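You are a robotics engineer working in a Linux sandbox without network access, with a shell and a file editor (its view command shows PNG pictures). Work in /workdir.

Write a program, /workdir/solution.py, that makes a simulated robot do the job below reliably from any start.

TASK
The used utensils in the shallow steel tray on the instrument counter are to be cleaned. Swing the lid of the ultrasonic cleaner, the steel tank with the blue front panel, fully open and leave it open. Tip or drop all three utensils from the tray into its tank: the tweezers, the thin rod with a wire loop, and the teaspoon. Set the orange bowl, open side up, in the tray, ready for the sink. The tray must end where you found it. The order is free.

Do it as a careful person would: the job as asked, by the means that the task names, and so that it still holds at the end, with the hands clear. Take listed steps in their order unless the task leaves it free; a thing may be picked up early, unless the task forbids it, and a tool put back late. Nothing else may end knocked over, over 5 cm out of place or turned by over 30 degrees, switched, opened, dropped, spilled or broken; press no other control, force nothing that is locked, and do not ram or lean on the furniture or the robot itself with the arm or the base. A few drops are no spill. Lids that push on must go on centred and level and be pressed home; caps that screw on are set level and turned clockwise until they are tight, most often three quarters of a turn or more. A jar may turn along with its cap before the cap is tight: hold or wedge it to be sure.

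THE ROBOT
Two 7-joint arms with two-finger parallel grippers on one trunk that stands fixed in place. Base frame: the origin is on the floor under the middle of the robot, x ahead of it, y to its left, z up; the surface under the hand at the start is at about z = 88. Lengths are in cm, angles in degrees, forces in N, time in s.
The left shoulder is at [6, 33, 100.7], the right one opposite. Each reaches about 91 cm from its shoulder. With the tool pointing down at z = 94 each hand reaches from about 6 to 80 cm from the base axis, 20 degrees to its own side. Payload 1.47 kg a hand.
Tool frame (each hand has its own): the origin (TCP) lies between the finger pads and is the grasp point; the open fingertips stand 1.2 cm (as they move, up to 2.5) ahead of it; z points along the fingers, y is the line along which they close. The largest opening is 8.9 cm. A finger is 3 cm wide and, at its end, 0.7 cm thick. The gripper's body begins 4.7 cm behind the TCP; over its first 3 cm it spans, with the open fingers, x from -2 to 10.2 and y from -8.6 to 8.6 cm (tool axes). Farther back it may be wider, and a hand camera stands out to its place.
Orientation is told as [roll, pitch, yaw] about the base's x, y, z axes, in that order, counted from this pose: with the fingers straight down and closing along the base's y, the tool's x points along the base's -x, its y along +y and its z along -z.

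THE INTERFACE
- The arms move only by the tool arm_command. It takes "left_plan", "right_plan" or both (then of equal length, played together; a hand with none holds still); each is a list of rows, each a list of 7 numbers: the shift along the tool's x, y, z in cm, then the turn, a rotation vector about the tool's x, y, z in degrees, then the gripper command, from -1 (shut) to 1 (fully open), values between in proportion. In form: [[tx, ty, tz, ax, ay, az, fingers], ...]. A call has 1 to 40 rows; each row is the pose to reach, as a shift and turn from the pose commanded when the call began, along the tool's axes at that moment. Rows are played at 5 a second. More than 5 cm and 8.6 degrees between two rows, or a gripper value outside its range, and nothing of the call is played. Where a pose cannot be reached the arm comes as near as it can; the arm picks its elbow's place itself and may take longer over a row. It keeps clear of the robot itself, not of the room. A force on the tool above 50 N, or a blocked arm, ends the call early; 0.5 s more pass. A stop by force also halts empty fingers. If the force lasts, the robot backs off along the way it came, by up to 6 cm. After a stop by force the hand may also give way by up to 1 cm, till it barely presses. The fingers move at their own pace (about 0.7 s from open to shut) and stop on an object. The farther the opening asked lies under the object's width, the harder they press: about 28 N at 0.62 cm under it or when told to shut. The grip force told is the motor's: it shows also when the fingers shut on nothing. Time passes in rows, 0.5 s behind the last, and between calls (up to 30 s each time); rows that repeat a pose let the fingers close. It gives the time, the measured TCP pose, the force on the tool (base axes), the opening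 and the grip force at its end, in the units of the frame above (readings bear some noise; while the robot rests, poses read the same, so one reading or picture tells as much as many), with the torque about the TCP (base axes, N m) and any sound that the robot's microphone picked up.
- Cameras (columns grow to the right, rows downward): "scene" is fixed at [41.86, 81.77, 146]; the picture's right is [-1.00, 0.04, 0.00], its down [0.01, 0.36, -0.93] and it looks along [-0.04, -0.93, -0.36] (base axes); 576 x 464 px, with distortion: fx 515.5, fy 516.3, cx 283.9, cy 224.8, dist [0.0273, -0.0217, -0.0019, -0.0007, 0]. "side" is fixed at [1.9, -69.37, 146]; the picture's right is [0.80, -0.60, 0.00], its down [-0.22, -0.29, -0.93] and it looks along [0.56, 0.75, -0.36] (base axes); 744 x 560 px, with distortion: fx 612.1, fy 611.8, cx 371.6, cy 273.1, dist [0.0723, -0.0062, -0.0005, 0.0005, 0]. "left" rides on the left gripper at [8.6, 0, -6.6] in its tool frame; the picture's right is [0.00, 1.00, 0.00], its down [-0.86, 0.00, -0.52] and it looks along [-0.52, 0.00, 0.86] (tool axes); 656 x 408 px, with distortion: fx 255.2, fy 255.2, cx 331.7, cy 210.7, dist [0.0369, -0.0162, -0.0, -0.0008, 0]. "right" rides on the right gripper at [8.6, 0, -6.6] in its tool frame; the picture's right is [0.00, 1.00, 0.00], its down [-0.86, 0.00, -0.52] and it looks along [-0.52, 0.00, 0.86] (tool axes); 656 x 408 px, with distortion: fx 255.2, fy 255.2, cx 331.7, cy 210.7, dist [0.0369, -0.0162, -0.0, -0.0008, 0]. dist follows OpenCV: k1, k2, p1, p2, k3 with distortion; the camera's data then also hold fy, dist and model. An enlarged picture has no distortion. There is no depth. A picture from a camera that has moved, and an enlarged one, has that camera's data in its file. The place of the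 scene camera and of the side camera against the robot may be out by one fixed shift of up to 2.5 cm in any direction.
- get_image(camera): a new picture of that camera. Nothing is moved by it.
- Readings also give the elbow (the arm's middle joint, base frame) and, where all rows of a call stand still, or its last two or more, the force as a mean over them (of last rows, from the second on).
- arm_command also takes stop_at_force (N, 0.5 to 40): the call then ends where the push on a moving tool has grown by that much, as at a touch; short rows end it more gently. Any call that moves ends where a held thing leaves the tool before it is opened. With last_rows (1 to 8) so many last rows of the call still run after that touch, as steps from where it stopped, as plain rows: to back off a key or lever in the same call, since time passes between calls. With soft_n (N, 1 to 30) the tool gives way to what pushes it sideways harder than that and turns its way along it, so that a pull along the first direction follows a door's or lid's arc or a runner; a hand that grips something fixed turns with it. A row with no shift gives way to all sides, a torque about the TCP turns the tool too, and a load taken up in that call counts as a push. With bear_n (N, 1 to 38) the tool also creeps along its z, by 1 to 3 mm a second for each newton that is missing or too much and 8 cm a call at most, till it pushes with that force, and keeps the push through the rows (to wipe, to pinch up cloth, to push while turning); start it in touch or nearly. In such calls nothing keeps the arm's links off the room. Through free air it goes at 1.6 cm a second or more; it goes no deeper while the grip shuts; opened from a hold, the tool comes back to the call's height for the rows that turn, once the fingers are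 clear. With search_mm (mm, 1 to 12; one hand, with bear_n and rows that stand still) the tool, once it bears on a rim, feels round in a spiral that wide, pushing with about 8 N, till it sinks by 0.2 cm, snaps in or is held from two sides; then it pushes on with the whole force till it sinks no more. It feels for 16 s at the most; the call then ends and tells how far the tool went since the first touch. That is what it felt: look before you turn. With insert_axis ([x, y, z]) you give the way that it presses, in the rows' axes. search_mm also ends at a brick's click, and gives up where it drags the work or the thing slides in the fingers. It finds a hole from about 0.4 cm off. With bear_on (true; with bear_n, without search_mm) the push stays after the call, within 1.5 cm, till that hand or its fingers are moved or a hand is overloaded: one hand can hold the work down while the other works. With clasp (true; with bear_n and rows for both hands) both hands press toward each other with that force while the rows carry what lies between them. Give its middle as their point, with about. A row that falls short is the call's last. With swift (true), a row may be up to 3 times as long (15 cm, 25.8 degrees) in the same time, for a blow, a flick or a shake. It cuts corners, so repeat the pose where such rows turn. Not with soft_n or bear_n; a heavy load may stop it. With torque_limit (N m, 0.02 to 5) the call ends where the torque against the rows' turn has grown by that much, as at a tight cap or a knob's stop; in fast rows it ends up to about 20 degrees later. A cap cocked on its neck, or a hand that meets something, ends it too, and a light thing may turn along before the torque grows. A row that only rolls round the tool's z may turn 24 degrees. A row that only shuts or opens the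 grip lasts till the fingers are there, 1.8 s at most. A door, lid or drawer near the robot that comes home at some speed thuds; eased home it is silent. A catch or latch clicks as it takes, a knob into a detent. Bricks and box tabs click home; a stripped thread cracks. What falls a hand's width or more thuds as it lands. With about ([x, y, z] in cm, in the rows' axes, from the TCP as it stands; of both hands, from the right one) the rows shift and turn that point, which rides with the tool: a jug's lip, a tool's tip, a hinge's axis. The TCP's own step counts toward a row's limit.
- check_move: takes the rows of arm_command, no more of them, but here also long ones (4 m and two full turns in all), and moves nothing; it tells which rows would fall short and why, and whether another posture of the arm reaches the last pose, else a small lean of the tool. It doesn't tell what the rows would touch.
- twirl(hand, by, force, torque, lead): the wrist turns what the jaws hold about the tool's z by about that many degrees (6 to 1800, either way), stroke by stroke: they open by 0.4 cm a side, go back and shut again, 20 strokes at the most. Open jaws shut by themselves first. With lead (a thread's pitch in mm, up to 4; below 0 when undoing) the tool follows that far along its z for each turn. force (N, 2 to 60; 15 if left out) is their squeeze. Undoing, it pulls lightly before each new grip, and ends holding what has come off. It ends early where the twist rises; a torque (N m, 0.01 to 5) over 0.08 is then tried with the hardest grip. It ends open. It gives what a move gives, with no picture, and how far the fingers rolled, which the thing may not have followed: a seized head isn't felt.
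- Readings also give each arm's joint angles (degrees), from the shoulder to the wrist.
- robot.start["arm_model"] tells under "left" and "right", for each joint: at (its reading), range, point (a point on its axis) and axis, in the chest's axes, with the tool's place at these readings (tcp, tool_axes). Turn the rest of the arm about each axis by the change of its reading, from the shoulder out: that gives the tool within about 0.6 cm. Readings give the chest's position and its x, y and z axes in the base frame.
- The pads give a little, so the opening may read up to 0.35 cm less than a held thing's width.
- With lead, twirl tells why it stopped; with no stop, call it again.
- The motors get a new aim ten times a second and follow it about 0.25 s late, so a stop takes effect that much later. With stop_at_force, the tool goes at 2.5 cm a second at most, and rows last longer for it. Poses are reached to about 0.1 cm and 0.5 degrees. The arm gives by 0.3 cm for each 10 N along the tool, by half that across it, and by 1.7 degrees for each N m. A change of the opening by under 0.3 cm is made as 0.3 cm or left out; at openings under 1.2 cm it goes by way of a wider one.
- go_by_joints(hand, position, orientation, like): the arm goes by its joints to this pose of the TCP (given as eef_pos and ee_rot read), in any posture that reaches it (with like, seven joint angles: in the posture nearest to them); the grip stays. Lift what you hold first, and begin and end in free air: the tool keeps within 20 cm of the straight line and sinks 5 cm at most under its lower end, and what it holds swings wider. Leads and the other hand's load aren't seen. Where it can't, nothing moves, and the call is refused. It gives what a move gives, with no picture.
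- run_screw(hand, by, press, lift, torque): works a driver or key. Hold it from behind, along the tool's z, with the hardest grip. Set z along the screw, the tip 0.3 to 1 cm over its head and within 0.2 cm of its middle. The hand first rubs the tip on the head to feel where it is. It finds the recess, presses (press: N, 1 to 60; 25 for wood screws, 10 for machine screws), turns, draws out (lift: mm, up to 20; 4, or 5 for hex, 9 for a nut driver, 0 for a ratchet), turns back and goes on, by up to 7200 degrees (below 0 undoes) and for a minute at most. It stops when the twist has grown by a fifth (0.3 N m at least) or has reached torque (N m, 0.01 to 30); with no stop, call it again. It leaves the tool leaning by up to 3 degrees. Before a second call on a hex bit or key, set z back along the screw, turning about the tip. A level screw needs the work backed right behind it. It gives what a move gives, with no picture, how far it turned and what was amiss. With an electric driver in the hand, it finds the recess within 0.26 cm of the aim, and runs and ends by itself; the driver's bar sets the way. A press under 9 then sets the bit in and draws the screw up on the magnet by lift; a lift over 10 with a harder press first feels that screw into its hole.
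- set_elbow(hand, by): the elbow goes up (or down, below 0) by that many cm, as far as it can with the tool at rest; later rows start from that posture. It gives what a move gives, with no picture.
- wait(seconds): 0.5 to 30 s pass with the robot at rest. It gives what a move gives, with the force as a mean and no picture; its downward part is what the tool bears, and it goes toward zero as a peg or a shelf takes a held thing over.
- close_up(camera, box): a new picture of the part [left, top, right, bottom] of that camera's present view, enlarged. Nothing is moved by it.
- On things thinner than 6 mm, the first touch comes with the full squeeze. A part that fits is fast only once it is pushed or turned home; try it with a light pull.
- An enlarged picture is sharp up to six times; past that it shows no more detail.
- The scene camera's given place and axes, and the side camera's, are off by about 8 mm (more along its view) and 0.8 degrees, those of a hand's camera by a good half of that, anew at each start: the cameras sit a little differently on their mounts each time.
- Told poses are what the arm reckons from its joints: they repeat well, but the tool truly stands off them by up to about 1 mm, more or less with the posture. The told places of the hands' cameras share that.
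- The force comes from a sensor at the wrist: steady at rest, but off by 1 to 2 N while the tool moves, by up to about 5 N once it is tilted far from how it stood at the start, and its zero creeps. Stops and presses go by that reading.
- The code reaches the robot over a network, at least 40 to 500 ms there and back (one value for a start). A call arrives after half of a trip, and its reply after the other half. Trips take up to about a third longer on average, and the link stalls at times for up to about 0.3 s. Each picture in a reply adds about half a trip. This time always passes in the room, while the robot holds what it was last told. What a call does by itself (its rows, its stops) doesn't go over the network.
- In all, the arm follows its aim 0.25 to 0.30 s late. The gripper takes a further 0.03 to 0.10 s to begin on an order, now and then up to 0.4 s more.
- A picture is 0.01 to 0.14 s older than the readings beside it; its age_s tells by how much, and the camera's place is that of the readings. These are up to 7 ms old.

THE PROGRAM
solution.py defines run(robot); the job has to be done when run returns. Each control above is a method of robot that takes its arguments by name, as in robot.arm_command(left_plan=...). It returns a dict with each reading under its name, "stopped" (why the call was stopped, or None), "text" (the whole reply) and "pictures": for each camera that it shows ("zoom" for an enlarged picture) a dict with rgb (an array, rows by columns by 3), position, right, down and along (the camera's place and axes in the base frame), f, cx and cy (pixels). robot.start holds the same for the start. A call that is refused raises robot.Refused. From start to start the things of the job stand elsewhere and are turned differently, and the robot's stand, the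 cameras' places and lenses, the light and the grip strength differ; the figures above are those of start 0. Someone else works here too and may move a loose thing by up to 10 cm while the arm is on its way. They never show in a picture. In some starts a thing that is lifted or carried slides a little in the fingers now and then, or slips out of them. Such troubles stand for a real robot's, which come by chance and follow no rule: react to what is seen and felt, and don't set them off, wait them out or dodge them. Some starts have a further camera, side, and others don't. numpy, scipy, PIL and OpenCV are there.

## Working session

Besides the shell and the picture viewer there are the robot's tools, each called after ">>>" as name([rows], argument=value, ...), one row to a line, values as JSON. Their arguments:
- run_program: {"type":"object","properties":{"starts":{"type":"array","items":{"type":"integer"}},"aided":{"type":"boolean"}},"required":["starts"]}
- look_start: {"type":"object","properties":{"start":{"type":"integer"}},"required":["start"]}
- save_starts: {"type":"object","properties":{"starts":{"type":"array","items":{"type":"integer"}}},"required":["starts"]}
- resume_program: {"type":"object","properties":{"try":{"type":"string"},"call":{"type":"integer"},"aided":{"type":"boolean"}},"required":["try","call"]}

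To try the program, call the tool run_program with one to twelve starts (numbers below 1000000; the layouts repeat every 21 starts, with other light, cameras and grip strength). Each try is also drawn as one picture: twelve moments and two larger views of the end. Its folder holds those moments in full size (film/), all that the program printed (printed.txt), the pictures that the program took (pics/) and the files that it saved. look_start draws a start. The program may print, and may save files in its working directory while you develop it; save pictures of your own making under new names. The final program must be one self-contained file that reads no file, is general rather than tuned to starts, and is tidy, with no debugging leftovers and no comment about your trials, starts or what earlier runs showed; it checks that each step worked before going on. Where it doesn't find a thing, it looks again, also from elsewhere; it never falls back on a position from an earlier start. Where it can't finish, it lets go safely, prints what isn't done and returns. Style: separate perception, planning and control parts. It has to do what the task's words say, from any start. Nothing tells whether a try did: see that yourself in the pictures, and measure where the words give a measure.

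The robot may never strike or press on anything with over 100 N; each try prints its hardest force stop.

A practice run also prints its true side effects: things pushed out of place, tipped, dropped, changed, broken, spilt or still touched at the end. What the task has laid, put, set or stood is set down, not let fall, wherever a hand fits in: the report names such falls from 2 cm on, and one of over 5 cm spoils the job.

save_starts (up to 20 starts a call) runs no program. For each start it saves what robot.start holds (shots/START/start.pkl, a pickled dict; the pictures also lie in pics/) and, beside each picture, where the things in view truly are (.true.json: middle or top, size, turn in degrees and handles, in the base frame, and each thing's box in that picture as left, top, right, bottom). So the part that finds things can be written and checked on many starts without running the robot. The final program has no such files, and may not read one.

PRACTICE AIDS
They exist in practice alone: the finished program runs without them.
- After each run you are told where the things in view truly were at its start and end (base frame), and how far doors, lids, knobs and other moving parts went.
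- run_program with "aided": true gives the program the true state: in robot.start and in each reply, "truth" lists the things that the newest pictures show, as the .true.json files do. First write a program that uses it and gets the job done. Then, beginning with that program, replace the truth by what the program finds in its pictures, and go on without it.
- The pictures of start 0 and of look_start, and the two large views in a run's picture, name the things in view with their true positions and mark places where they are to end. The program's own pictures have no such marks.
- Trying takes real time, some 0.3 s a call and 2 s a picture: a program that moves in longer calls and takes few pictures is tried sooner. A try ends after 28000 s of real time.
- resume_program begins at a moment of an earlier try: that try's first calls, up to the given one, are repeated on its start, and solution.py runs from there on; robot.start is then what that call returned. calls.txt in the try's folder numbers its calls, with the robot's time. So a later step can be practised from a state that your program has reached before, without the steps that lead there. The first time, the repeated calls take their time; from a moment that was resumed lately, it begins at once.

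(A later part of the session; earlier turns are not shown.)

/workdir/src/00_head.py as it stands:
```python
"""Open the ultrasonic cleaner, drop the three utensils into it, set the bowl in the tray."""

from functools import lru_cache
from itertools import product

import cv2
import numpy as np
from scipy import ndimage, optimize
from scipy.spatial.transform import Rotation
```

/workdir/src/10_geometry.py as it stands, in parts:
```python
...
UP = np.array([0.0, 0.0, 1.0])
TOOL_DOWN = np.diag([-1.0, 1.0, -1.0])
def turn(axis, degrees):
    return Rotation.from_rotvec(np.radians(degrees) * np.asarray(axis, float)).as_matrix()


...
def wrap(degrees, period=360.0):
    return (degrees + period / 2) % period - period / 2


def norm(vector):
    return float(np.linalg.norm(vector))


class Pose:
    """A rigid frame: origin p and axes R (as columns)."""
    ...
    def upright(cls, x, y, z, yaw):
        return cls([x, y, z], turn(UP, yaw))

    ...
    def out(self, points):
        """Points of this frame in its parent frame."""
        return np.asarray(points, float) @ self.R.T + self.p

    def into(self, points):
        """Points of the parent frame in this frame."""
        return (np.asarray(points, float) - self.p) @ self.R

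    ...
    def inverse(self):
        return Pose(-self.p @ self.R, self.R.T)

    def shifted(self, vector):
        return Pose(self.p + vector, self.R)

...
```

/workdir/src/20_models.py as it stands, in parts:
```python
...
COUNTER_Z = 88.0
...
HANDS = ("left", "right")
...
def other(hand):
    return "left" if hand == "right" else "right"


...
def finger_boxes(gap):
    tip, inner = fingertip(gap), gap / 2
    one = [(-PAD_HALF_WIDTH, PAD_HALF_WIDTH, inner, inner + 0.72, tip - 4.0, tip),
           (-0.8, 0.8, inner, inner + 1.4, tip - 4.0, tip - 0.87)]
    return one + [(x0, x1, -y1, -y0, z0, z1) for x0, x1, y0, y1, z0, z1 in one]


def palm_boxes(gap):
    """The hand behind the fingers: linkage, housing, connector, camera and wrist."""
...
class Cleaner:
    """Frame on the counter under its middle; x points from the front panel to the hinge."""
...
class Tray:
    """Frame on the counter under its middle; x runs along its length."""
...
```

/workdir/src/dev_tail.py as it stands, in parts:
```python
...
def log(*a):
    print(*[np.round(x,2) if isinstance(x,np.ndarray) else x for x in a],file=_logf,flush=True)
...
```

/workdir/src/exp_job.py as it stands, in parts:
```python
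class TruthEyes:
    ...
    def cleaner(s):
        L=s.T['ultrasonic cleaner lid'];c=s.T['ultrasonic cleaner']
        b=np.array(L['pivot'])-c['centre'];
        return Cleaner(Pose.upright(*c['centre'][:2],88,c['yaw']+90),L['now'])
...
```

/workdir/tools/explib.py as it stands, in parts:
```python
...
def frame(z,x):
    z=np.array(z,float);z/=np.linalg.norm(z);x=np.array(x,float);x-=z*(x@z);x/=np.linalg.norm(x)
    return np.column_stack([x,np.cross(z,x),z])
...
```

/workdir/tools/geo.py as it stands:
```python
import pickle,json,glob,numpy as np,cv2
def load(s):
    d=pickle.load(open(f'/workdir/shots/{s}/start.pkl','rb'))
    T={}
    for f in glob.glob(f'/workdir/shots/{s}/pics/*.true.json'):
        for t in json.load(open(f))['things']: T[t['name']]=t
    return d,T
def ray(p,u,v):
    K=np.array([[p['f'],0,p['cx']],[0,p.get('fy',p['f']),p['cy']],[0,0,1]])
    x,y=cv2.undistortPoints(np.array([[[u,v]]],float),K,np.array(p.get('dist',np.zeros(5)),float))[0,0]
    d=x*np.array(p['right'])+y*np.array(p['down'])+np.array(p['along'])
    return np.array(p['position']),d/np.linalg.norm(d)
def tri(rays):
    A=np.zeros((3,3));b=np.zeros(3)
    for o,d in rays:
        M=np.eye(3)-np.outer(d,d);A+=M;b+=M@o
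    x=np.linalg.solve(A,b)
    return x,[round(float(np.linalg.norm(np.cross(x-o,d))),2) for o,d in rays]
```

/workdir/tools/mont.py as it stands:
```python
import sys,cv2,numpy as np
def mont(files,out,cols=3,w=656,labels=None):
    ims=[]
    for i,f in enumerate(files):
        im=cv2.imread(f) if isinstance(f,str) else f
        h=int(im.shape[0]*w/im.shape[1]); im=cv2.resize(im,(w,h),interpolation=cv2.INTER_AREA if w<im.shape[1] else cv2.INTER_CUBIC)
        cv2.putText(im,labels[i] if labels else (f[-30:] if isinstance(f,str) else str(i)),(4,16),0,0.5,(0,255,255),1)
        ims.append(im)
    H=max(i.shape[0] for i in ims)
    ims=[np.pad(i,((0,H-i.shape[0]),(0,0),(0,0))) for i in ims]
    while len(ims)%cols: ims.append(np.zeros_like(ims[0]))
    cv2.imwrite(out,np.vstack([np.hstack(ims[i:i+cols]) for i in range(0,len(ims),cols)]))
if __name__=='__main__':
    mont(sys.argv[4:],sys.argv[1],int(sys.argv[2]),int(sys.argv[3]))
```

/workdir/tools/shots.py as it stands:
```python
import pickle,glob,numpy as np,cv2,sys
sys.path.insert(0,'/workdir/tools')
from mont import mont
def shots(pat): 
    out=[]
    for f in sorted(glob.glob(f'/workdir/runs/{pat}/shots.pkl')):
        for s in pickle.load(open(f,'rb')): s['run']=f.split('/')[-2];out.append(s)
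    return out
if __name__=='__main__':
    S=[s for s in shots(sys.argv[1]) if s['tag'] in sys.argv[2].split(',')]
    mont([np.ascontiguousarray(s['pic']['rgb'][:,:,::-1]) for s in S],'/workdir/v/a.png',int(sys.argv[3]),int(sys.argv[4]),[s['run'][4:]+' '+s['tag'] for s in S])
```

View /workdir/v/a.png

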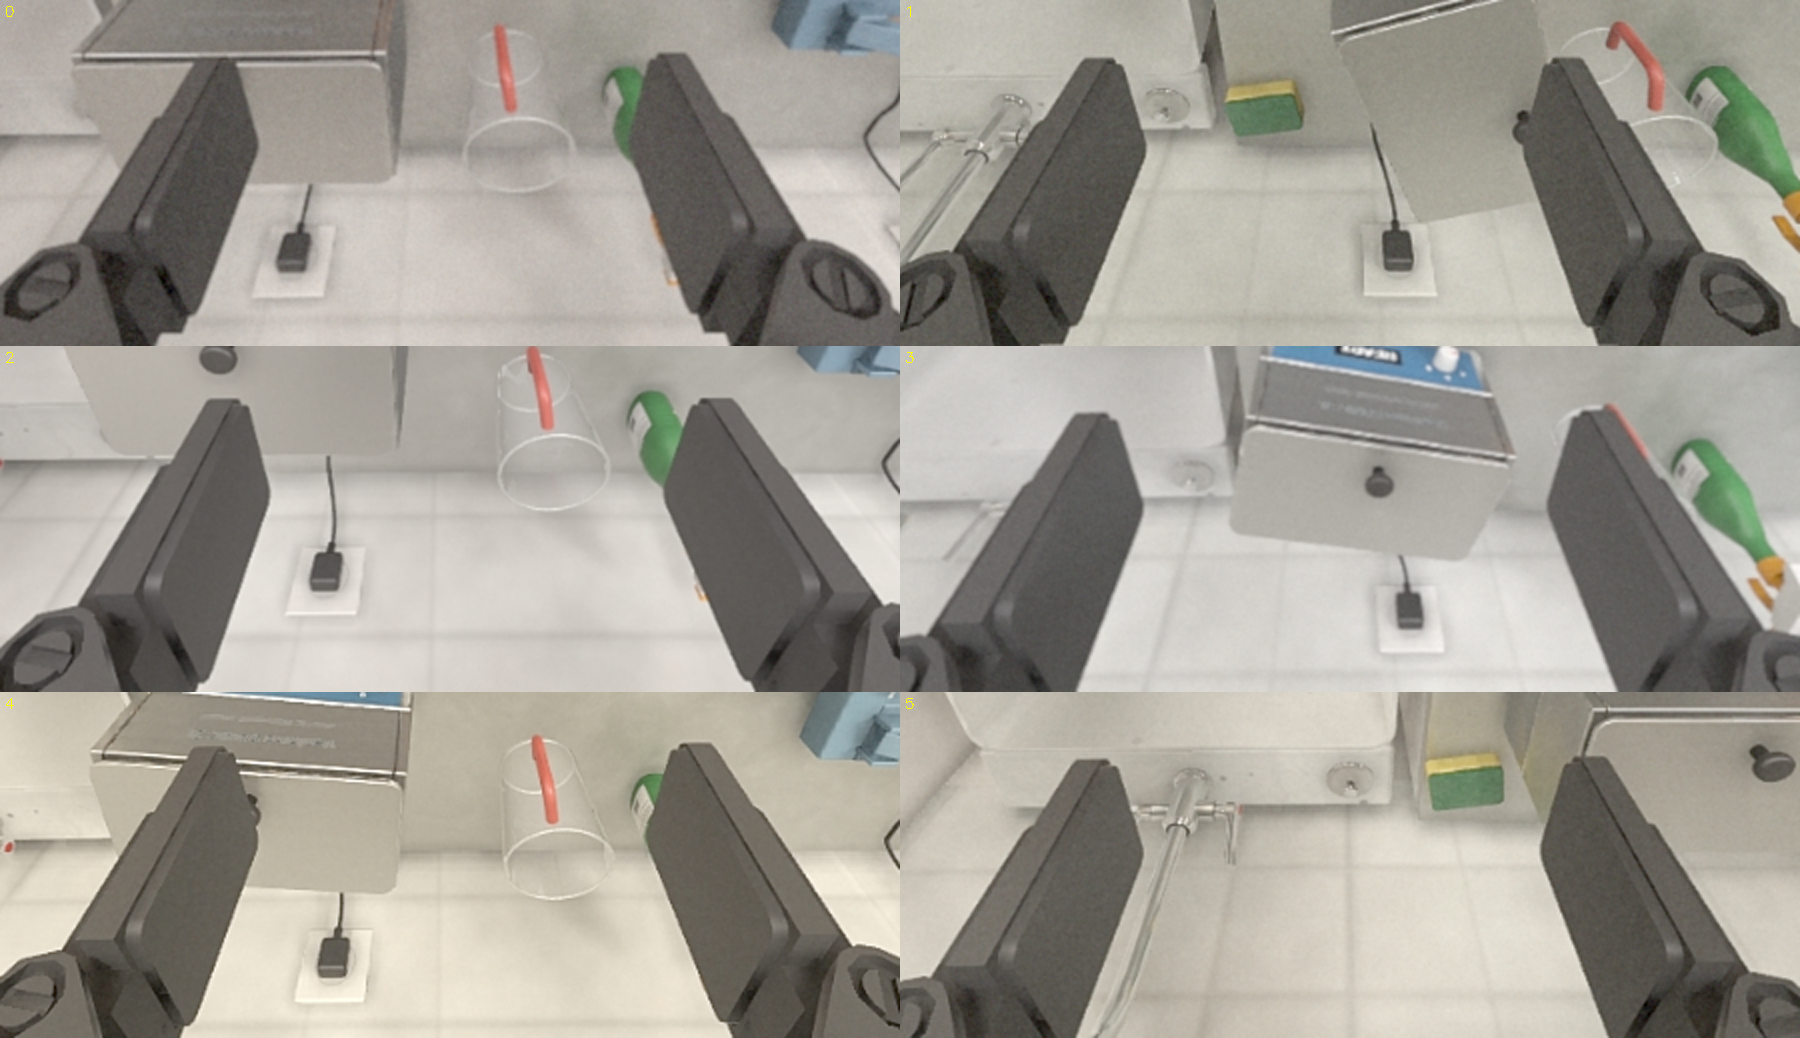

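```bash
cd /workdir && cat > src/30_views.py <<'E'

# ======================================================================================
# Perception
# ======================================================================================

class View:
    """A hand camera's picture, freed of distortion. The mount corrects the camera's told place."""

    def __init__(self, picture, tool, gap, mount=Pose([0, 0, 0])):
        self.tool, self.gap = tool, gap
        self.told = Pose(picture["position"], np.column_stack([picture[k] for k in ("right", "down", "along")]))
        self.camera = self.told * mount
        self.lens = np.array([[picture["f"], 0, picture["cx"]],
                              [0, picture.get("fy", picture["f"]), picture["cy"]], [0, 0, 1]])
        self.size = picture["rgb"].shape[1::-1]
        columns, rows = cv2.initUndistortRectifyMap(self.lens, np.array(picture.get("dist", np.zeros(5))),
                                                    None, self.lens, self.size, cv2.CV_32FC1)
        self.rgb = cv2.remap(picture["rgb"], columns, rows, cv2.INTER_CUBIC,
                             borderMode=cv2.BORDER_REPLICATE).astype(np.float32)

    def pixels(self, local):
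        """Columns and rows of points in the camera's frame."""
        return (local[..., :2] / np.maximum(local[..., 2:], 0.1)) @ self.lens[:2, :2] + self.lens[:2, 2]

    def project(self, points):
        return self.pixels(self.camera.into(points))

    def on_level(self, pixel, z):
        """Where the ray through a pixel meets the level z."""
        ray = self.camera.R @ np.linalg.solve(self.lens, [*pixel, 1.0])
        return self.camera.p + ray * (z - self.camera.p[2]) / ray[2]

    @cached_property
    def free(self):
        """1 where the picture shows the room, 0 on the hand's own fingers and along the border."""
        mask = np.zeros(self.size[::-1], np.uint8)
        mask[2:-2, 2:-2] = 1
        for box in finger_boxes(self.gap) + palm_boxes(self.gap)[:3]:
            corners = np.array(list(product(*np.reshape(box, (3, 2)) + [-0.2, 0.2])))
            cv2.fillConvexPoly(mask, cv2.convexHull(self.project(self.tool.out(corners)).astype(np.int32)), 0)
        return mask.astype(np.float32)


def sample(image, pixels):
    """Interpolated values of an image at (column, row) places; 0 outside."""
    grid = np.asarray(pixels, np.float32)
    values = cv2.remap(image, grid.reshape(-1, grid.shape[-2], 2), None, cv2.INTER_LINEAR)
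    return values.reshape(grid.shape[:-1] + image.shape[2:])


# ---- How a camera truly sits on its hand, told by the outline of the open fingers ----

# Edges of one open finger in the tool frame; the finger lies to the same side of each.
FINGER_EDGES = [((-1.55, 4.44, -2.4), (-1.55, 4.44, 0.7)),
                ((-1.0, 4.44, 1.2), (1.0, 4.44, 1.2)),
                ((1.55, 4.7, 1.2), (1.55, 5.05, 1.2)),
                ((1.55, 5.16, 1.0), (1.55, 5.16, 0.2)),
                ((0.8, 5.84, 0.0), (0.8, 5.84, -2.0))]
MOUNT_SPREAD = np.array([0.4, 0.4, 0.4, 0.5, 0.5, 0.5])      # cm and degrees


def mount_pose(values):
    return Pose(values[:3], turn(values[3:], 1.0))


def finger_outline(view):
    """Points on the fingers' outline in the told camera frame, and outward normals in the picture."""
    to_camera = view.told.inverse() * view.tool
    points, normals = [], []
    for (start, end), side in product(FINGER_EDGES, (1, -1)):
        line = to_camera.out(np.linspace(start, end, 10) * [1, side, 1])
        across, down = np.ptp(view.pixels(line), axis=0) * np.sign(np.diff(view.pixels(line[[0, -1]]), axis=0)[0])
        points.append(line)
        normals += [side * np.array([down, -across]) / np.hypot(across, down)] * len(line)
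    return np.vstack(points), np.array(normals)


def find_mount(views):
    """The correction of a hand camera's told place, from its pictures with the fingers wide open."""
    points, normals = finger_outline(views[0])
    pixels = views[0].pixels
    greys = [cv2.GaussianBlur(view.rgb.mean(axis=2), (0, 0), 0.8) for view in views]
    shifts = np.array(list(product(np.arange(-1.5, 1.51, 0.15), repeat=3)))
    places = pixels(points - shifts[:, None])
    contrast = sum(np.clip(np.log((sample(grey, places + 3 * normals) + 8) / (sample(grey, places - 3 * normals) + 8)),
                           -0.7, 0.7) for grey in greys)
    values = np.append(shifts[contrast.mean(axis=1).argmax()], np.zeros(3))
    for reach in (5.0, 2.5):
        steps = np.linspace(-reach, reach, 41)
        places = pixels(mount_pose(values).into(points))
        across = places + steps[:, None, None] * normals
        rises = np.array([sample(grey, across + normals) - sample(grey, across - normals) for grey in greys])
        found, weight = steps[rises.argmax(axis=1)], np.clip(rises.max(axis=1) / 20, 0, 1)

        def misfit(trial):
            moved = np.sum((pixels(mount_pose(trial).into(points)) - places) * normals, axis=1)
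            return np.append(weight * (moved - found), 2 * trial / MOUNT_SPREAD)

        values = optimize.least_squares(misfit, values, loss="soft_l1", f_scale=1.0).x
    find_mount.debug = (values, found, weight)
    return mount_pose(values)
E
sed -i 's/from functools import lru_cache/from functools import cached_property, lru_cache/' src/00_head.py
cat > tools/lib.py <<'E'
import sys,glob,time,pickle,os
sys.path.insert(0,'/workdir/tools')
for _f in sorted(glob.glob('/workdir/src/[0-4]*.py')): exec(compile(open(_f).read(),_f,'exec'),globals())
from geo import load
from mont import mont
from shots import shots
def tool_of(d,h): return Pose(d[h+'_eef_pos'],Rotation.from_euler('xyz',d[h+'_ee_rot'],degrees=True).as_matrix()@TOOL_DOWN)
np.set_printoptions(precision=2,suppress=True,linewidth=200)
E
python - <<'E'
exec(open('/workdir/tools/lib.py').read())
V=[];F=[];ims=[];t=time.time()
for s in range(40):
    d,T=load(s)
    for h in HANDS:
        v=View(d['pictures'][h],tool_of(d,h),8.88);m=find_mount([v]);x,f,w=find_mount.debug;V.append(x);F.append(f[0])
        if s in(0,3,7) :
            im=(255*(v.rgb[:,:,::-1]/255)**0.6).astype(np.uint8);im=cv2.resize(im,None,fx=3,fy=3)
            P,N=finger_outline(v)
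            for p,n in zip(v.pixels(m.into(P)),N): q=((p+.5)*3-.5);cv2.line(im,tuple(q.astype(int)),tuple((q+n*6).astype(int)),(0,0,255))
            ims.append(im[235*3:,110*3:560*3])
V=np.array(V);F=np.array(F);print((time.time()-t)/80,V.mean(0),V.std(0),np.abs(V).max(0))
print(np.median(F,0).reshape(10,10));print(F.std(0).reshape(10,10).mean(1))
mont(ims[:4],'v/a.png',2,900)
E
```

```text
0.18462359607219697 [ 0.01 -0.13  0.2  -0.03 -0.   -0.02] [0.3  0.25 0.53 0.12 0.1  0.34] [0.84 0.76 1.71 0.87 0.37 0.91]
[[-2.5  -1.38 -1.38 -1.25 -1.25 -1.12 -1.25 -1.12 -1.12 -1.06]
 [-2.5  -1.25 -1.25 -1.25 -1.25 -1.25 -1.12 -1.12 -1.12 -1.19]
 [ 0.38  0.38  0.38  0.38  0.38  0.38  0.5   0.38  0.38  0.5 ]
 [ 0.38  0.5   0.38  0.38  0.38  0.44  0.38  0.5   0.5   0.5 ]
 [-0.38 -0.38 -0.38 -0.38 -0.38 -0.38 -0.38 -0.38 -0.31 -0.38]
 [-0.38 -0.38 -0.31 -0.25 -0.25 -0.25 -0.25 -0.25 -0.25 -0.25]
 [ 0.25  0.25  0.25  0.25  0.25  0.25  0.25  0.25  0.25  0.25]
 [ 0.12  0.12  0.12  0.25  0.12  0.12  0.12  0.25  0.25  0.25]
 [-0.38 -0.38 -0.25 -0.38 -0.31 -0.38 -0.25 -0.25 -0.25 -0.12]
 [-0.38 -0.38 -0.38 -0.38 -0.38 -0.31 -0.38 -0.25 -0.25 -0.25]]
[0.68 0.46 0.58 0.48 0.64 0.35 0.37 0.51 0.33 0.42]
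```

View /workdir/v/a.png

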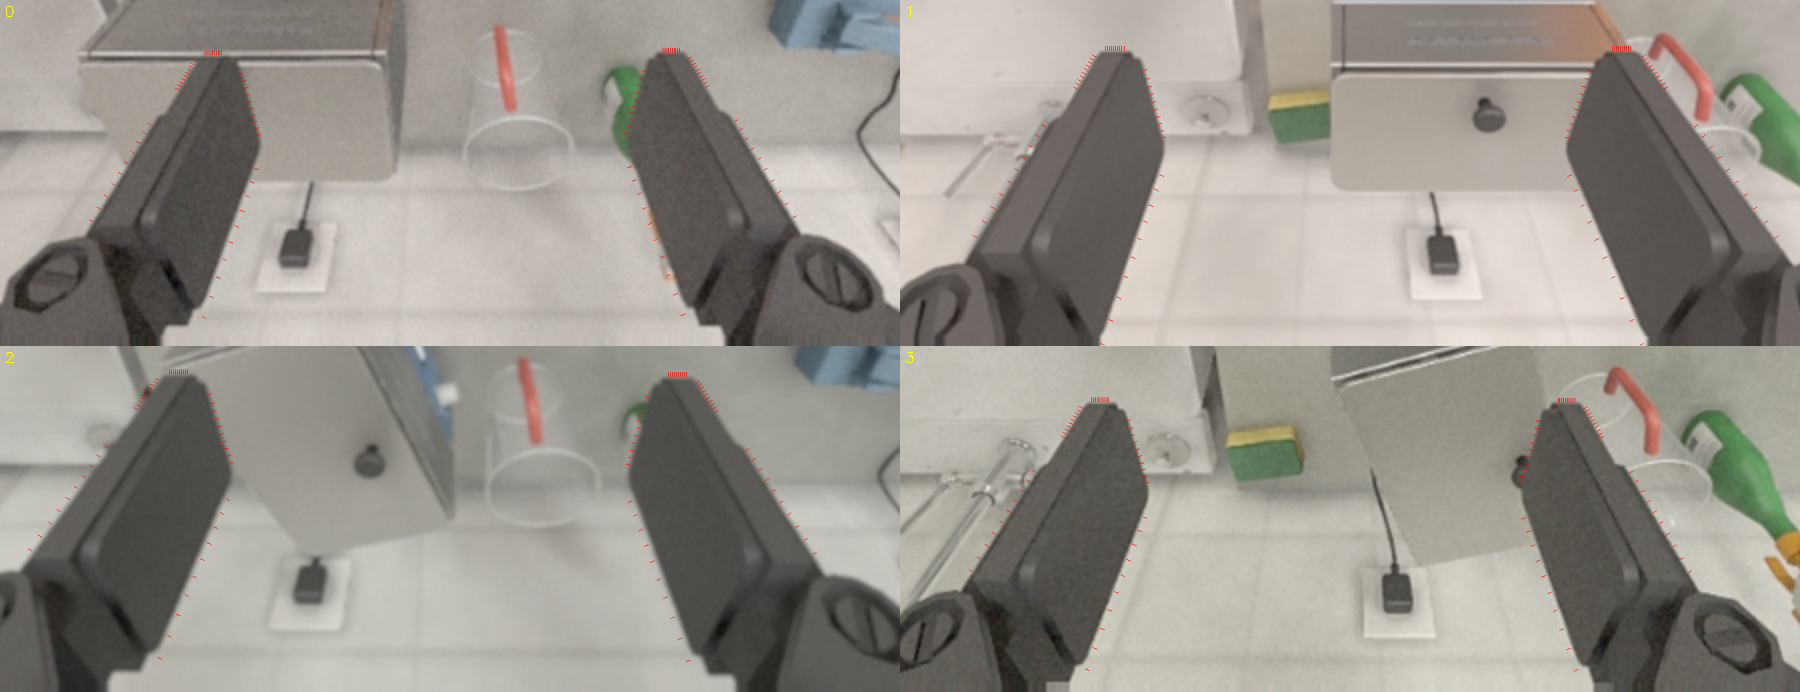

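```bash
cd /workdir && python - <<'E'
s=open('src/30_views.py').read()
s=s.replace("((-1.55, 4.44, -2.4), (-1.55, 4.44, 0.7))","((-1.5, 4.44, -2.0), (-1.5, 4.44, 0.7))").replace("np.arange(-1.5, 1.51, 0.15), repeat=3","np.arange(-1.2, 1.21, 0.15), np.arange(-1.2, 1.21, 0.15), np.arange(-2.1, 2.11, 0.15)")
s=s.replace("MOUNT_SPREAD = np.array([0.4, 0.4, 0.4, 0.5, 0.5, 0.5])","MOUNT_SPREAD = np.array([0.3, 0.3, 0.6, 0.4, 0.4, 0.4])")
open('src/30_views.py','w').write(s)
E
cat > src/32_patterns.py <<'E'


# ---- Matching patterns of edges and colour -------------------------------------------

def no_paint(rgb):
    return np.zeros(rgb.shape[:2], np.float32)


def dark_paint(rgb):
    """How much darker each place is than its surroundings."""
    light = np.log(rgb.mean(axis=2) + 8)
    return np.clip((ndimage.median_filter(light[::3, ::3], 13).repeat(3, 0).repeat(3, 1)
                    [:light.shape[0], :light.shape[1]] - light) / 0.5, 0, 1)


def blue_paint(rgb):
    return np.clip((rgb[..., 2] - rgb[..., 0]) / (rgb.mean(axis=2) + 10) / 0.25 - 0.6, 0, 1)


def brass_paint(rgb):
    """How much yellower each place is than its surroundings."""
    yellow = (rgb[..., 0] - rgb[..., 2]) / (rgb.mean(axis=2) + 15)
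    around = ndimage.median_filter(yellow[::4, ::4], 9).repeat(4, 0).repeat(4, 1)
    return np.clip((yellow - around[:yellow.shape[0], :yellow.shape[1]] - 0.04) / 0.2, 0, 1)


class TopView:
    """A picture redrawn as a level at height z would look from above, as edge and paint features."""

    def __init__(self, view, middle, reach, z, cell, paint=no_paint):
        self.eye, self.z, self.cell = view.camera.p, z, cell
        self.corner = np.asarray(middle[:2], float) - reach
        x, y = np.meshgrid(*(low + np.arange(0, 2 * r, cell)
                             for low, r in zip(self.corner, np.broadcast_to(reach, 2))))
        pixels = view.project(np.dstack([x, y, np.full_like(x, z)]))
        self.free = cv2.erode(sample(view.free, pixels), np.ones((5, 5))) > 0.99
        self.rgb = cv2.GaussianBlur(sample(view.rgb, pixels), (0, 0), 0.7)
        down, across = np.gradient(np.log(self.rgb.mean(axis=2) + 15))
        slope = (across + 1j * down) * self.free
        grain = max(2.5 * np.median(np.abs(slope[self.free])), 0.008) if self.free.any() else 1.0
        edges = slope ** 2 / (np.abs(slope) ** 2 + grain ** 2)
        self.features = np.dstack([edges.real, edges.imag, paint(self.rgb) * self.free,
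                                   self.free]).astype(np.float32)

    def read(self, points):
        """Features at the places where the points appear."""
        on_level = self.eye + (points - self.eye) * (self.z - self.eye[2]) / (points[..., 2:] - self.eye[2])
        return sample(self.features, (on_level[..., :2] - self.corner) / self.cell)


class Pattern:
    """Points of a thing with what is expected there: an edge across a normal, or paint."""

    def __init__(self, points, edges, paints):
        self.points, self.edges, self.paints = points, edges, paints

    @classmethod
    def outline(cls, line, weight=1.0, spacing=0.25):
        """An edge along a line given by its corners."""
        line = np.array(line, float)
        run = np.append(0, np.cumsum(np.linalg.norm(np.diff(line, axis=0), axis=1)))
        stops = np.linspace(0, run[-1], int(run[-1] / spacing) + 2)
        points = np.column_stack([np.interp(stops, run, values) for values in line.T])
        along = np.diff(points, axis=0) @ [1, 1j, 0]
        edges = -(along / np.abs(along)) ** 2 * weight / len(along)
        return cls((points[1:] + points[:-1]) / 2, edges, np.zeros(len(along)))

    @classmethod
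    def painted(cls, points, weight):
        points = np.reshape(points, (-1, 3))
        return cls(points, np.zeros(len(points), complex), np.full(len(points), weight / len(points)))

    def __add__(self, other):
        return Pattern(np.vstack([self.points, other.points]), np.append(self.edges, other.edges),
                       np.append(self.paints, other.paints))

    def weights(self, yaw):
        edges = self.edges * np.exp(2j * np.radians(yaw))
        return np.column_stack([edges.real, edges.imag, self.paints])

    def score(self, tops, pose):
        """Agreement with the pictures, as a mean over what they show of the pattern."""
        features = sum(top.read(pose.out(self.points)) for top in tops)
        seen = max(features[:, 3].mean(), 0.7 * min(len(tops), 2))
        return float(np.sum(features[:, :3] * self.weights(pose.yaw)) / seen)

    def search(self, tops, z, yaws, allowed=None, count=1):
        """The best few poses of the pattern, standing at height z, in top views of one grid."""
        grid = tops[0]
        total = sum(top.features for top in tops)
        features = total[..., :3] / np.maximum(total[..., 3:], min(len(tops), 2))
        half = int(np.linalg.norm(self.points[:, :2], axis=1).max() / grid.cell) + 2
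        best, best_yaw = np.full(grid.free.shape, -np.inf), np.zeros(grid.free.shape)
        features = cv2.copyMakeBorder(features, *[half] * 4, cv2.BORDER_CONSTANT)
        for yaw in yaws:
            columns, rows = np.rint((self.points @ turn(UP, yaw).T)[:, :2] / grid.cell + half).astype(int).T
            kernel = np.zeros((2 * half + 1, 2 * half + 1, 3), np.float32)
            np.add.at(kernel, (rows, columns), self.weights(yaw))
            scores = cv2.matchTemplate(features, kernel, cv2.TM_CCORR)
            best_yaw[scores > best] = yaw
            best = np.maximum(best, scores)
        rows, columns = np.nonzero(best == ndimage.maximum_filter(best, 7))
        poses = (Pose.upright(*grid.corner + grid.cell * np.array([columns[i], rows[i]]), z,
                              best_yaw[rows[i], columns[i]]) for i in np.argsort(-best[rows, columns]))
        return list(islice(filter(allowed, poses), count))

    def refine(self, tops, pose):
        """The best pose nearby, and its score."""
        size = np.linalg.norm(self.points[:, :2], axis=1).max()

        def posed(step):
            return Pose.upright(*pose.p[:2] + step[:2], pose.p[2], pose.yaw + np.degrees(step[2] / size))

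        result = optimize.minimize(lambda step: -self.score(tops, posed(step)), np.zeros(3), method="Nelder-Mead",
                                   options={"initial_simplex": np.vstack([np.zeros(3), 1.5 * tops[0].cell * np.eye(3)]),
                                            "xatol": 0.01, "fatol": 1e-3})
        return posed(result.x), -result.fun


def ring(radius, z, count=32):
    angles = np.linspace(0, 2 * np.pi, count + 1)
    return np.column_stack([radius * np.cos(angles), radius * np.sin(angles), np.full(count + 1, z)])


def rounded_box(half_x, half_y, radius, z):
    quarter = ring(radius, 0, 16)
    corners = [quarter[4 * i:4 * i + 5] + [sx * (half_x - radius), sy * (half_y - radius), z]
               for i, (sx, sy) in enumerate(((1, 1), (-1, 1), (-1, -1), (1, -1)))]
    return np.vstack(corners + [corners[0][:1]])


# ---- The cleaner and the tray --------------------------------------------------------

WORK_MIDDLE, WORK_REACH = np.array([50.0, 0.0]), np.array([32.0, 45.0])
KNOB_TOP, LID_TOP = 21.0, 18.8
KNOB_AHEAD = 5.0             # of the cleaner's middle

KNOB_PATTERN = (Pattern.painted([ring(r, KNOB_TOP - 0.2, 12) for r in (0.3, 0.7, 1.05)], 0.6)
                + Pattern.painted(ring(2.6, KNOB_TOP - 1), -0.6)
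                + Pattern.outline(ring(Cleaner.KNOB_RADIUS, KNOB_TOP - 0.2), 0.4))
LID_PATTERN = (Pattern.outline(rounded_box(8.0, 13.0, 1.5, LID_TOP) + [KNOB_AHEAD - 0.1, 0, 0], spacing=0.5)
               + Pattern.painted([(KNOB_AHEAD - Cleaner.HALF_DEPTH, y, z)
                                  for y in range(-11, 12) for z in (2.5, 5.0, 7.5)], 0.5))
TRAY_PATTERN = Pattern.outline(rounded_box(Tray.HALF_LENGTH - 0.15, Tray.HALF_WIDTH - 0.15, 1.3, Tray.HEIGHT))


def find_cleaner(views):
    """The shut cleaner: a dark knob on the lid's level with the lid's edges and the blue panel around it."""
    knob_tops = [TopView(view, WORK_MIDDLE, WORK_REACH, COUNTER_Z + KNOB_TOP - 0.2, 0.25, dark_paint) for view in views]
    best, best_score = None, 0.0
    for knob in KNOB_PATTERN.search(knob_tops, COUNTER_Z, [0], count=3):
        knob, knob_score = KNOB_PATTERN.refine(knob_tops, knob)
        tops = [TopView(view, knob.p, 25, COUNTER_Z + LID_TOP, 0.25, blue_paint) for view in views]
        yaw = max(range(0, 360, 2), key=lambda a: LID_PATTERN.score(tops, Pose(knob.p, turn(UP, a))))
        lid, lid_score = LID_PATTERN.refine(tops, Pose(knob.p, turn(UP, yaw)))
        if knob_score > 0.0 and lid_score > 0.0 and knob_score + lid_score > best_score:
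            best, best_score = Cleaner(Pose(knob.p + KNOB_AHEAD * lid.R[:, 0], lid.R)), knob_score + lid_score
            find_cleaner.debug = (knob_score, lid_score, lid.p - knob.p)
    return best


def find_knob(view, cleaner):
    """The cleaner, placed anew by a near picture of its knob; None if the knob isn't about there."""
    expected = cleaner.pose.out([-KNOB_AHEAD, 0, 0])
    tops = [TopView(view, expected, 7, COUNTER_Z + KNOB_TOP - 0.2, 0.2, dark_paint)]
    knob, score = KNOB_PATTERN.refine(tops, KNOB_PATTERN.search(tops, COUNTER_Z, [0])[0])
    find_knob.debug = score
    return Cleaner(cleaner.pose.shifted(knob.p - expected)) if score > 0.0 else None


def find_tray(views, middle=WORK_MIDDLE, reach=WORK_REACH):
    tops = [TopView(view, middle, reach, COUNTER_Z + Tray.HEIGHT, 0.25) for view in views]
    found = [TRAY_PATTERN.refine(tops, pose) for pose in TRAY_PATTERN.search(tops, COUNTER_Z, range(0, 180, 3), count=3)]
    pose, score = max(found, key=lambda pair: pair[1])
    find_tray.debug = sorted([round(s, 2) for _, s in found])[::-1]
    return Tray(pose) if score > 0.0 else None
E
sed -i 's/from itertools import product/from itertools import islice, product/' src/00_head.py
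cat >> tools/lib.py <<'E'
def t_cleaner(T): c=T['ultrasonic cleaner'];return Cleaner(Pose.upright(*c['centre'][:2],88,c['yaw']+90))
def t_pose(T,n): c=T[n];return Pose.upright(*c['centre'][:2],c['foot_top_z'][0],c['yaw'])
NAMES={'tweezers':'used tweezers','rod':'used extractor','teaspoon':'teaspoon'}
def runs(pat):
    R={}
    for s in shots(pat): R.setdefault(s['run'],[]).append(s)
    for r,S in R.items():
        M={h:find_mount([View(s['pic'],Pose(s['p'],s['R']),s['gap']) for s in S if s['hand']==h and s['tag'] in('start','survey')]) for h in HANDS}
        for s in S: s['view']=View(s['pic'],Pose(s['p'],s['R']),s['gap'],M[s['hand']])
        yield r,S
E
python - <<'E'
exec(open('/workdir/tools/lib.py').read())
t=time.time()
for s in range(0,40,2):
    d,T=load(s);V=[]
    for h in HANDS:
        v=View(d['pictures'][h],tool_of(d,h),8.88);V.append(View(d['pictures'][h],tool_of(d,h),8.88,find_mount([v])))
    c=find_cleaner(V);tc=t_cleaner(T);tr=find_tray(V);tt=t_pose(T,'used instrument tray')
    print(s,(c.pose.p-tc.pose.p)[:2],round(wrap(c.pose.yaw-tc.pose.yaw),1),np.array(find_cleaner.debug[:2]),'| tray',(tr.pose.p-tt.p)[:2],round(wrap(tr.pose.yaw-tt.yaw,180),1),np.array(find_tray.debug))
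print(time.time()-t)
for r,S in runs('010*'):
    V=[s['view'] for s in S if s['tag'] in('start','survey')];T=S[0]['truth']
    c=find_cleaner(V);tc=t_cleaner(T);tr=find_tray(V);tt=t_pose(T,'used instrument tray')
    print(r,(c.pose.p-tc.pose.p)[:2],round(wrap(c.pose.yaw-tc.pose.yaw),1),np.array(find_cleaner.debug[:2]),'| tray',(tr.pose.p-tt.p)[:2],round(wrap(tr.pose.yaw-tt.yaw,180),1),np.array(find_tray.debug))
    for s in S:
        if s['tag']=='knob': k=find_knob(s['view'],c);print('  knob',s['view'].tool.R.T@(k.pose.out([-5,0,0])-tc.pose.out([-5,0,0])),round(find_knob.debug,2))
        if s['tag']=='tray': tr=find_tray([s['view']],tt.p,18);print('  tray',(tr.pose.p-tt.p)[:2],round(wrap(tr.pose.yaw-tt.yaw,180),1),np.array(find_tray.debug),end='')
    print()
E
```

```text
0 [-0.41 -0.22] 0.0 [0.6  0.87] | tray [-0.26 -0.22] -1.2 [0.63 0.42 0.42]
2 [-0.26 -0.1 ] -0.4 [0.8 1.1] | tray [-0.11  0.35] -0.0 [0.74 0.4  0.38]
4 [-0.12 -0.11] -0.1 [0.61 0.97] | tray [ 0.1  -0.15] 0.0 [0.84 0.63 0.4 ]
6 [-0.1  -0.07] -0.3 [0.81 0.98] | tray [-0.36 -0.1 ] 0.0 [0.75 0.42 0.38]
8 [-0.06  0.12] -4.8 [0.64 0.43] | tray [-0.1  -0.39] -0.0 [0.68 0.43 0.4 ]
10 [-0.71 -0.09] -0.5 [0.79 0.9 ] | tray [-0.4 -0.4] -0.0 [0.74 0.56 0.45]
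12 [-0.17  0.07] 0.9 [0.6 1. ] | tray [-0.1  -0.57] 0.0 [0.77 0.63 0.4 ]
14 [-0.19 -0.17] -0.2 [0.75 0.56] | tray [-0.07 -0.29] 0.6 [0.7  0.43 0.35]
16 [-0.19 -0.27] -0.6 [0.61 1.  ] | tray [0.02 0.34] 0.5 [0.78 0.42 0.38]
18 [-24.36  36.89] -167.1 [0.47 0.14] | tray [ 0.12 -0.61] 0.3 [0.68 0.68 0.37]
20 [-0.38 -0.25] -0.3 [0.57 0.96] | tray [ 0.12 -0.35] 0.2 [0.73 0.63 0.31]
22 [0.08 0.3 ] 0.8 [0.59 1.09] | tray [-0.07  0.12] 0.3 [0.81 0.58 0.57]
24 [-0.38  0.08] 0.8 [0.81 0.6 ] | tray [-0.14  0.28] 0.1 [0.8  0.55 0.34]
26 [ 0.51 -0.09] -1.0 [0.63 0.63] | tray [0.38 0.09] 0.2 [0.78 0.44 0.41]
28 [-0.17 -0.48] 0.4 [0.59 0.78] | tray [ 0.01 -0.4 ] -0.8 [0.76 0.5  0.47]
30 [ 0.08 -0.06] -0.0 [0.63 0.95] | tray [0.1  0.18] -0.0 [0.73 0.44 0.4 ]
32 [-0.77  0.26] -0.3 [0.58 1.04] | tray [-0.35  0.34] 0.1 [0.78 0.51 0.48]
34 [-0.42  0.05] 1.0 [0.84 0.97] | tray [-0.12  0.09] -0.2 [0.77 0.42 0.4 ]
36 [-0.23  0.3 ] 0.1 [0.64 1.09] | tray [0.06 0.1 ] 0.2 [0.82 0.56 0.42]
38 [-0.21 -0.2 ] -0.3 [0.85 1.07] | tray [0.07 0.12] -0.3 [0.81 0.67 0.47]
42.893317222595215
010_start21 [-0.13 -0.18] -0.3 [0.83 0.94] | tray [0.15 0.1 ] 0.1 [0.74 0.36 0.33]
  knob [-0.05  0.   -0.1 ] 0.92
  tray [0.09 0.09] -0.4 [0.91 0.59 0.47]  tray [0.02 0.15] -0.9 [0.87 0.87 0.47]  tray [-0.06 -0.14] -0.3 [0.87 0.87 0.47]  tray [0.08 1.62] -0.4 [0.87 0.87 0.47]  tray [ 0.14 -0.15] -0.1 [0.86 0.85 0.44]  tray [0.02 0.12] -0.8 [0.87 0.86 0.47]  tray [-0.07 -0.14] -0.2 [0.87 0.85 0.45]
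010_start24 [-0.17  0.11] 0.5 [0.77 0.49] | tray [-0.11  0.34] 0.3 [0.75 0.43 0.35]
  knob [ 0.11 -0.04  0.11] 0.94
  tray [-0.1  -0.34] 0.0 [0.91 0.67 0.55]  tray [-0.1 -0.3] 0.0 [0.92 0.48 0.47]  tray [-0.1  -0.31] 0.0 [0.93 0.71 0.48]  tray [-0.1  -0.21] 0.0 [0.92 0.7  0.48]  tray [-0.1  -0.34] 0.0 [0.92 0.71 0.48]
010_start28 [-0.   -0.16] 1.0 [0.79 0.73] | tray [ 0.14 -0.35] -0.1 [0.76 0.36 0.35]
  knob [-0.03 -0.03 -0.05] 0.97
  tray [-0.06 -0.07] 0.3 [0.85 0.84 0.53]
010_start39 [-0.09 -0.08] 0.3 [0.76 0.62] | tray [0.36 0.34] 0.1 [0.69 0.38 0.3 ]
  knob [0.07 0.06 0.07] 0.96
  tray [0.15 0.1 ] 0.0 [0.85 0.84 0.54]  tray [0.14 1.85] 0.1 [0.84 0.84 0.49]  tray [0.15 0.1 ] -0.0 [0.88 0.45 0.44]  tray [0.15 0.1 ] 0.0 [0.87 0.46 0.42]
```

```bash
cd /workdir && python - <<'E'
exec(open('/workdir/tools/lib.py').read())
ims=[]
for r,S in runs('010_start[23][49]'):
    tt=t_pose(S[0]['truth'],'used instrument tray')
    L=[s for s in S if s['tag'] in('tray','prepinch')]
    for s,z in((L[0],2.5),(L[0],0.4),(L[-2],2.5),(L[-2],0.4)):
        t=TopView(s['view'],tt.p,np.array([8.5,12.5]),88+z,0.04);im=np.clip(t.rgb[:,:,::-1],0,255).astype(np.uint8).copy()
        P=rounded_box(10,6.5,1.45,0) if z>1 else rounded_box(9,5.5,1.0,0)
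        P=Pattern.outline(P,spacing=0.7).points
        for p in (tt.out(P)[:,:2]-t.corner)/t.cell: cv2.circle(im,tuple(np.rint(p).astype(int)),1,(0,0,255),-1)
        ims.append(im)
mont(ims,'v/a.png',4,425)
E
```

```text
(no output)
```

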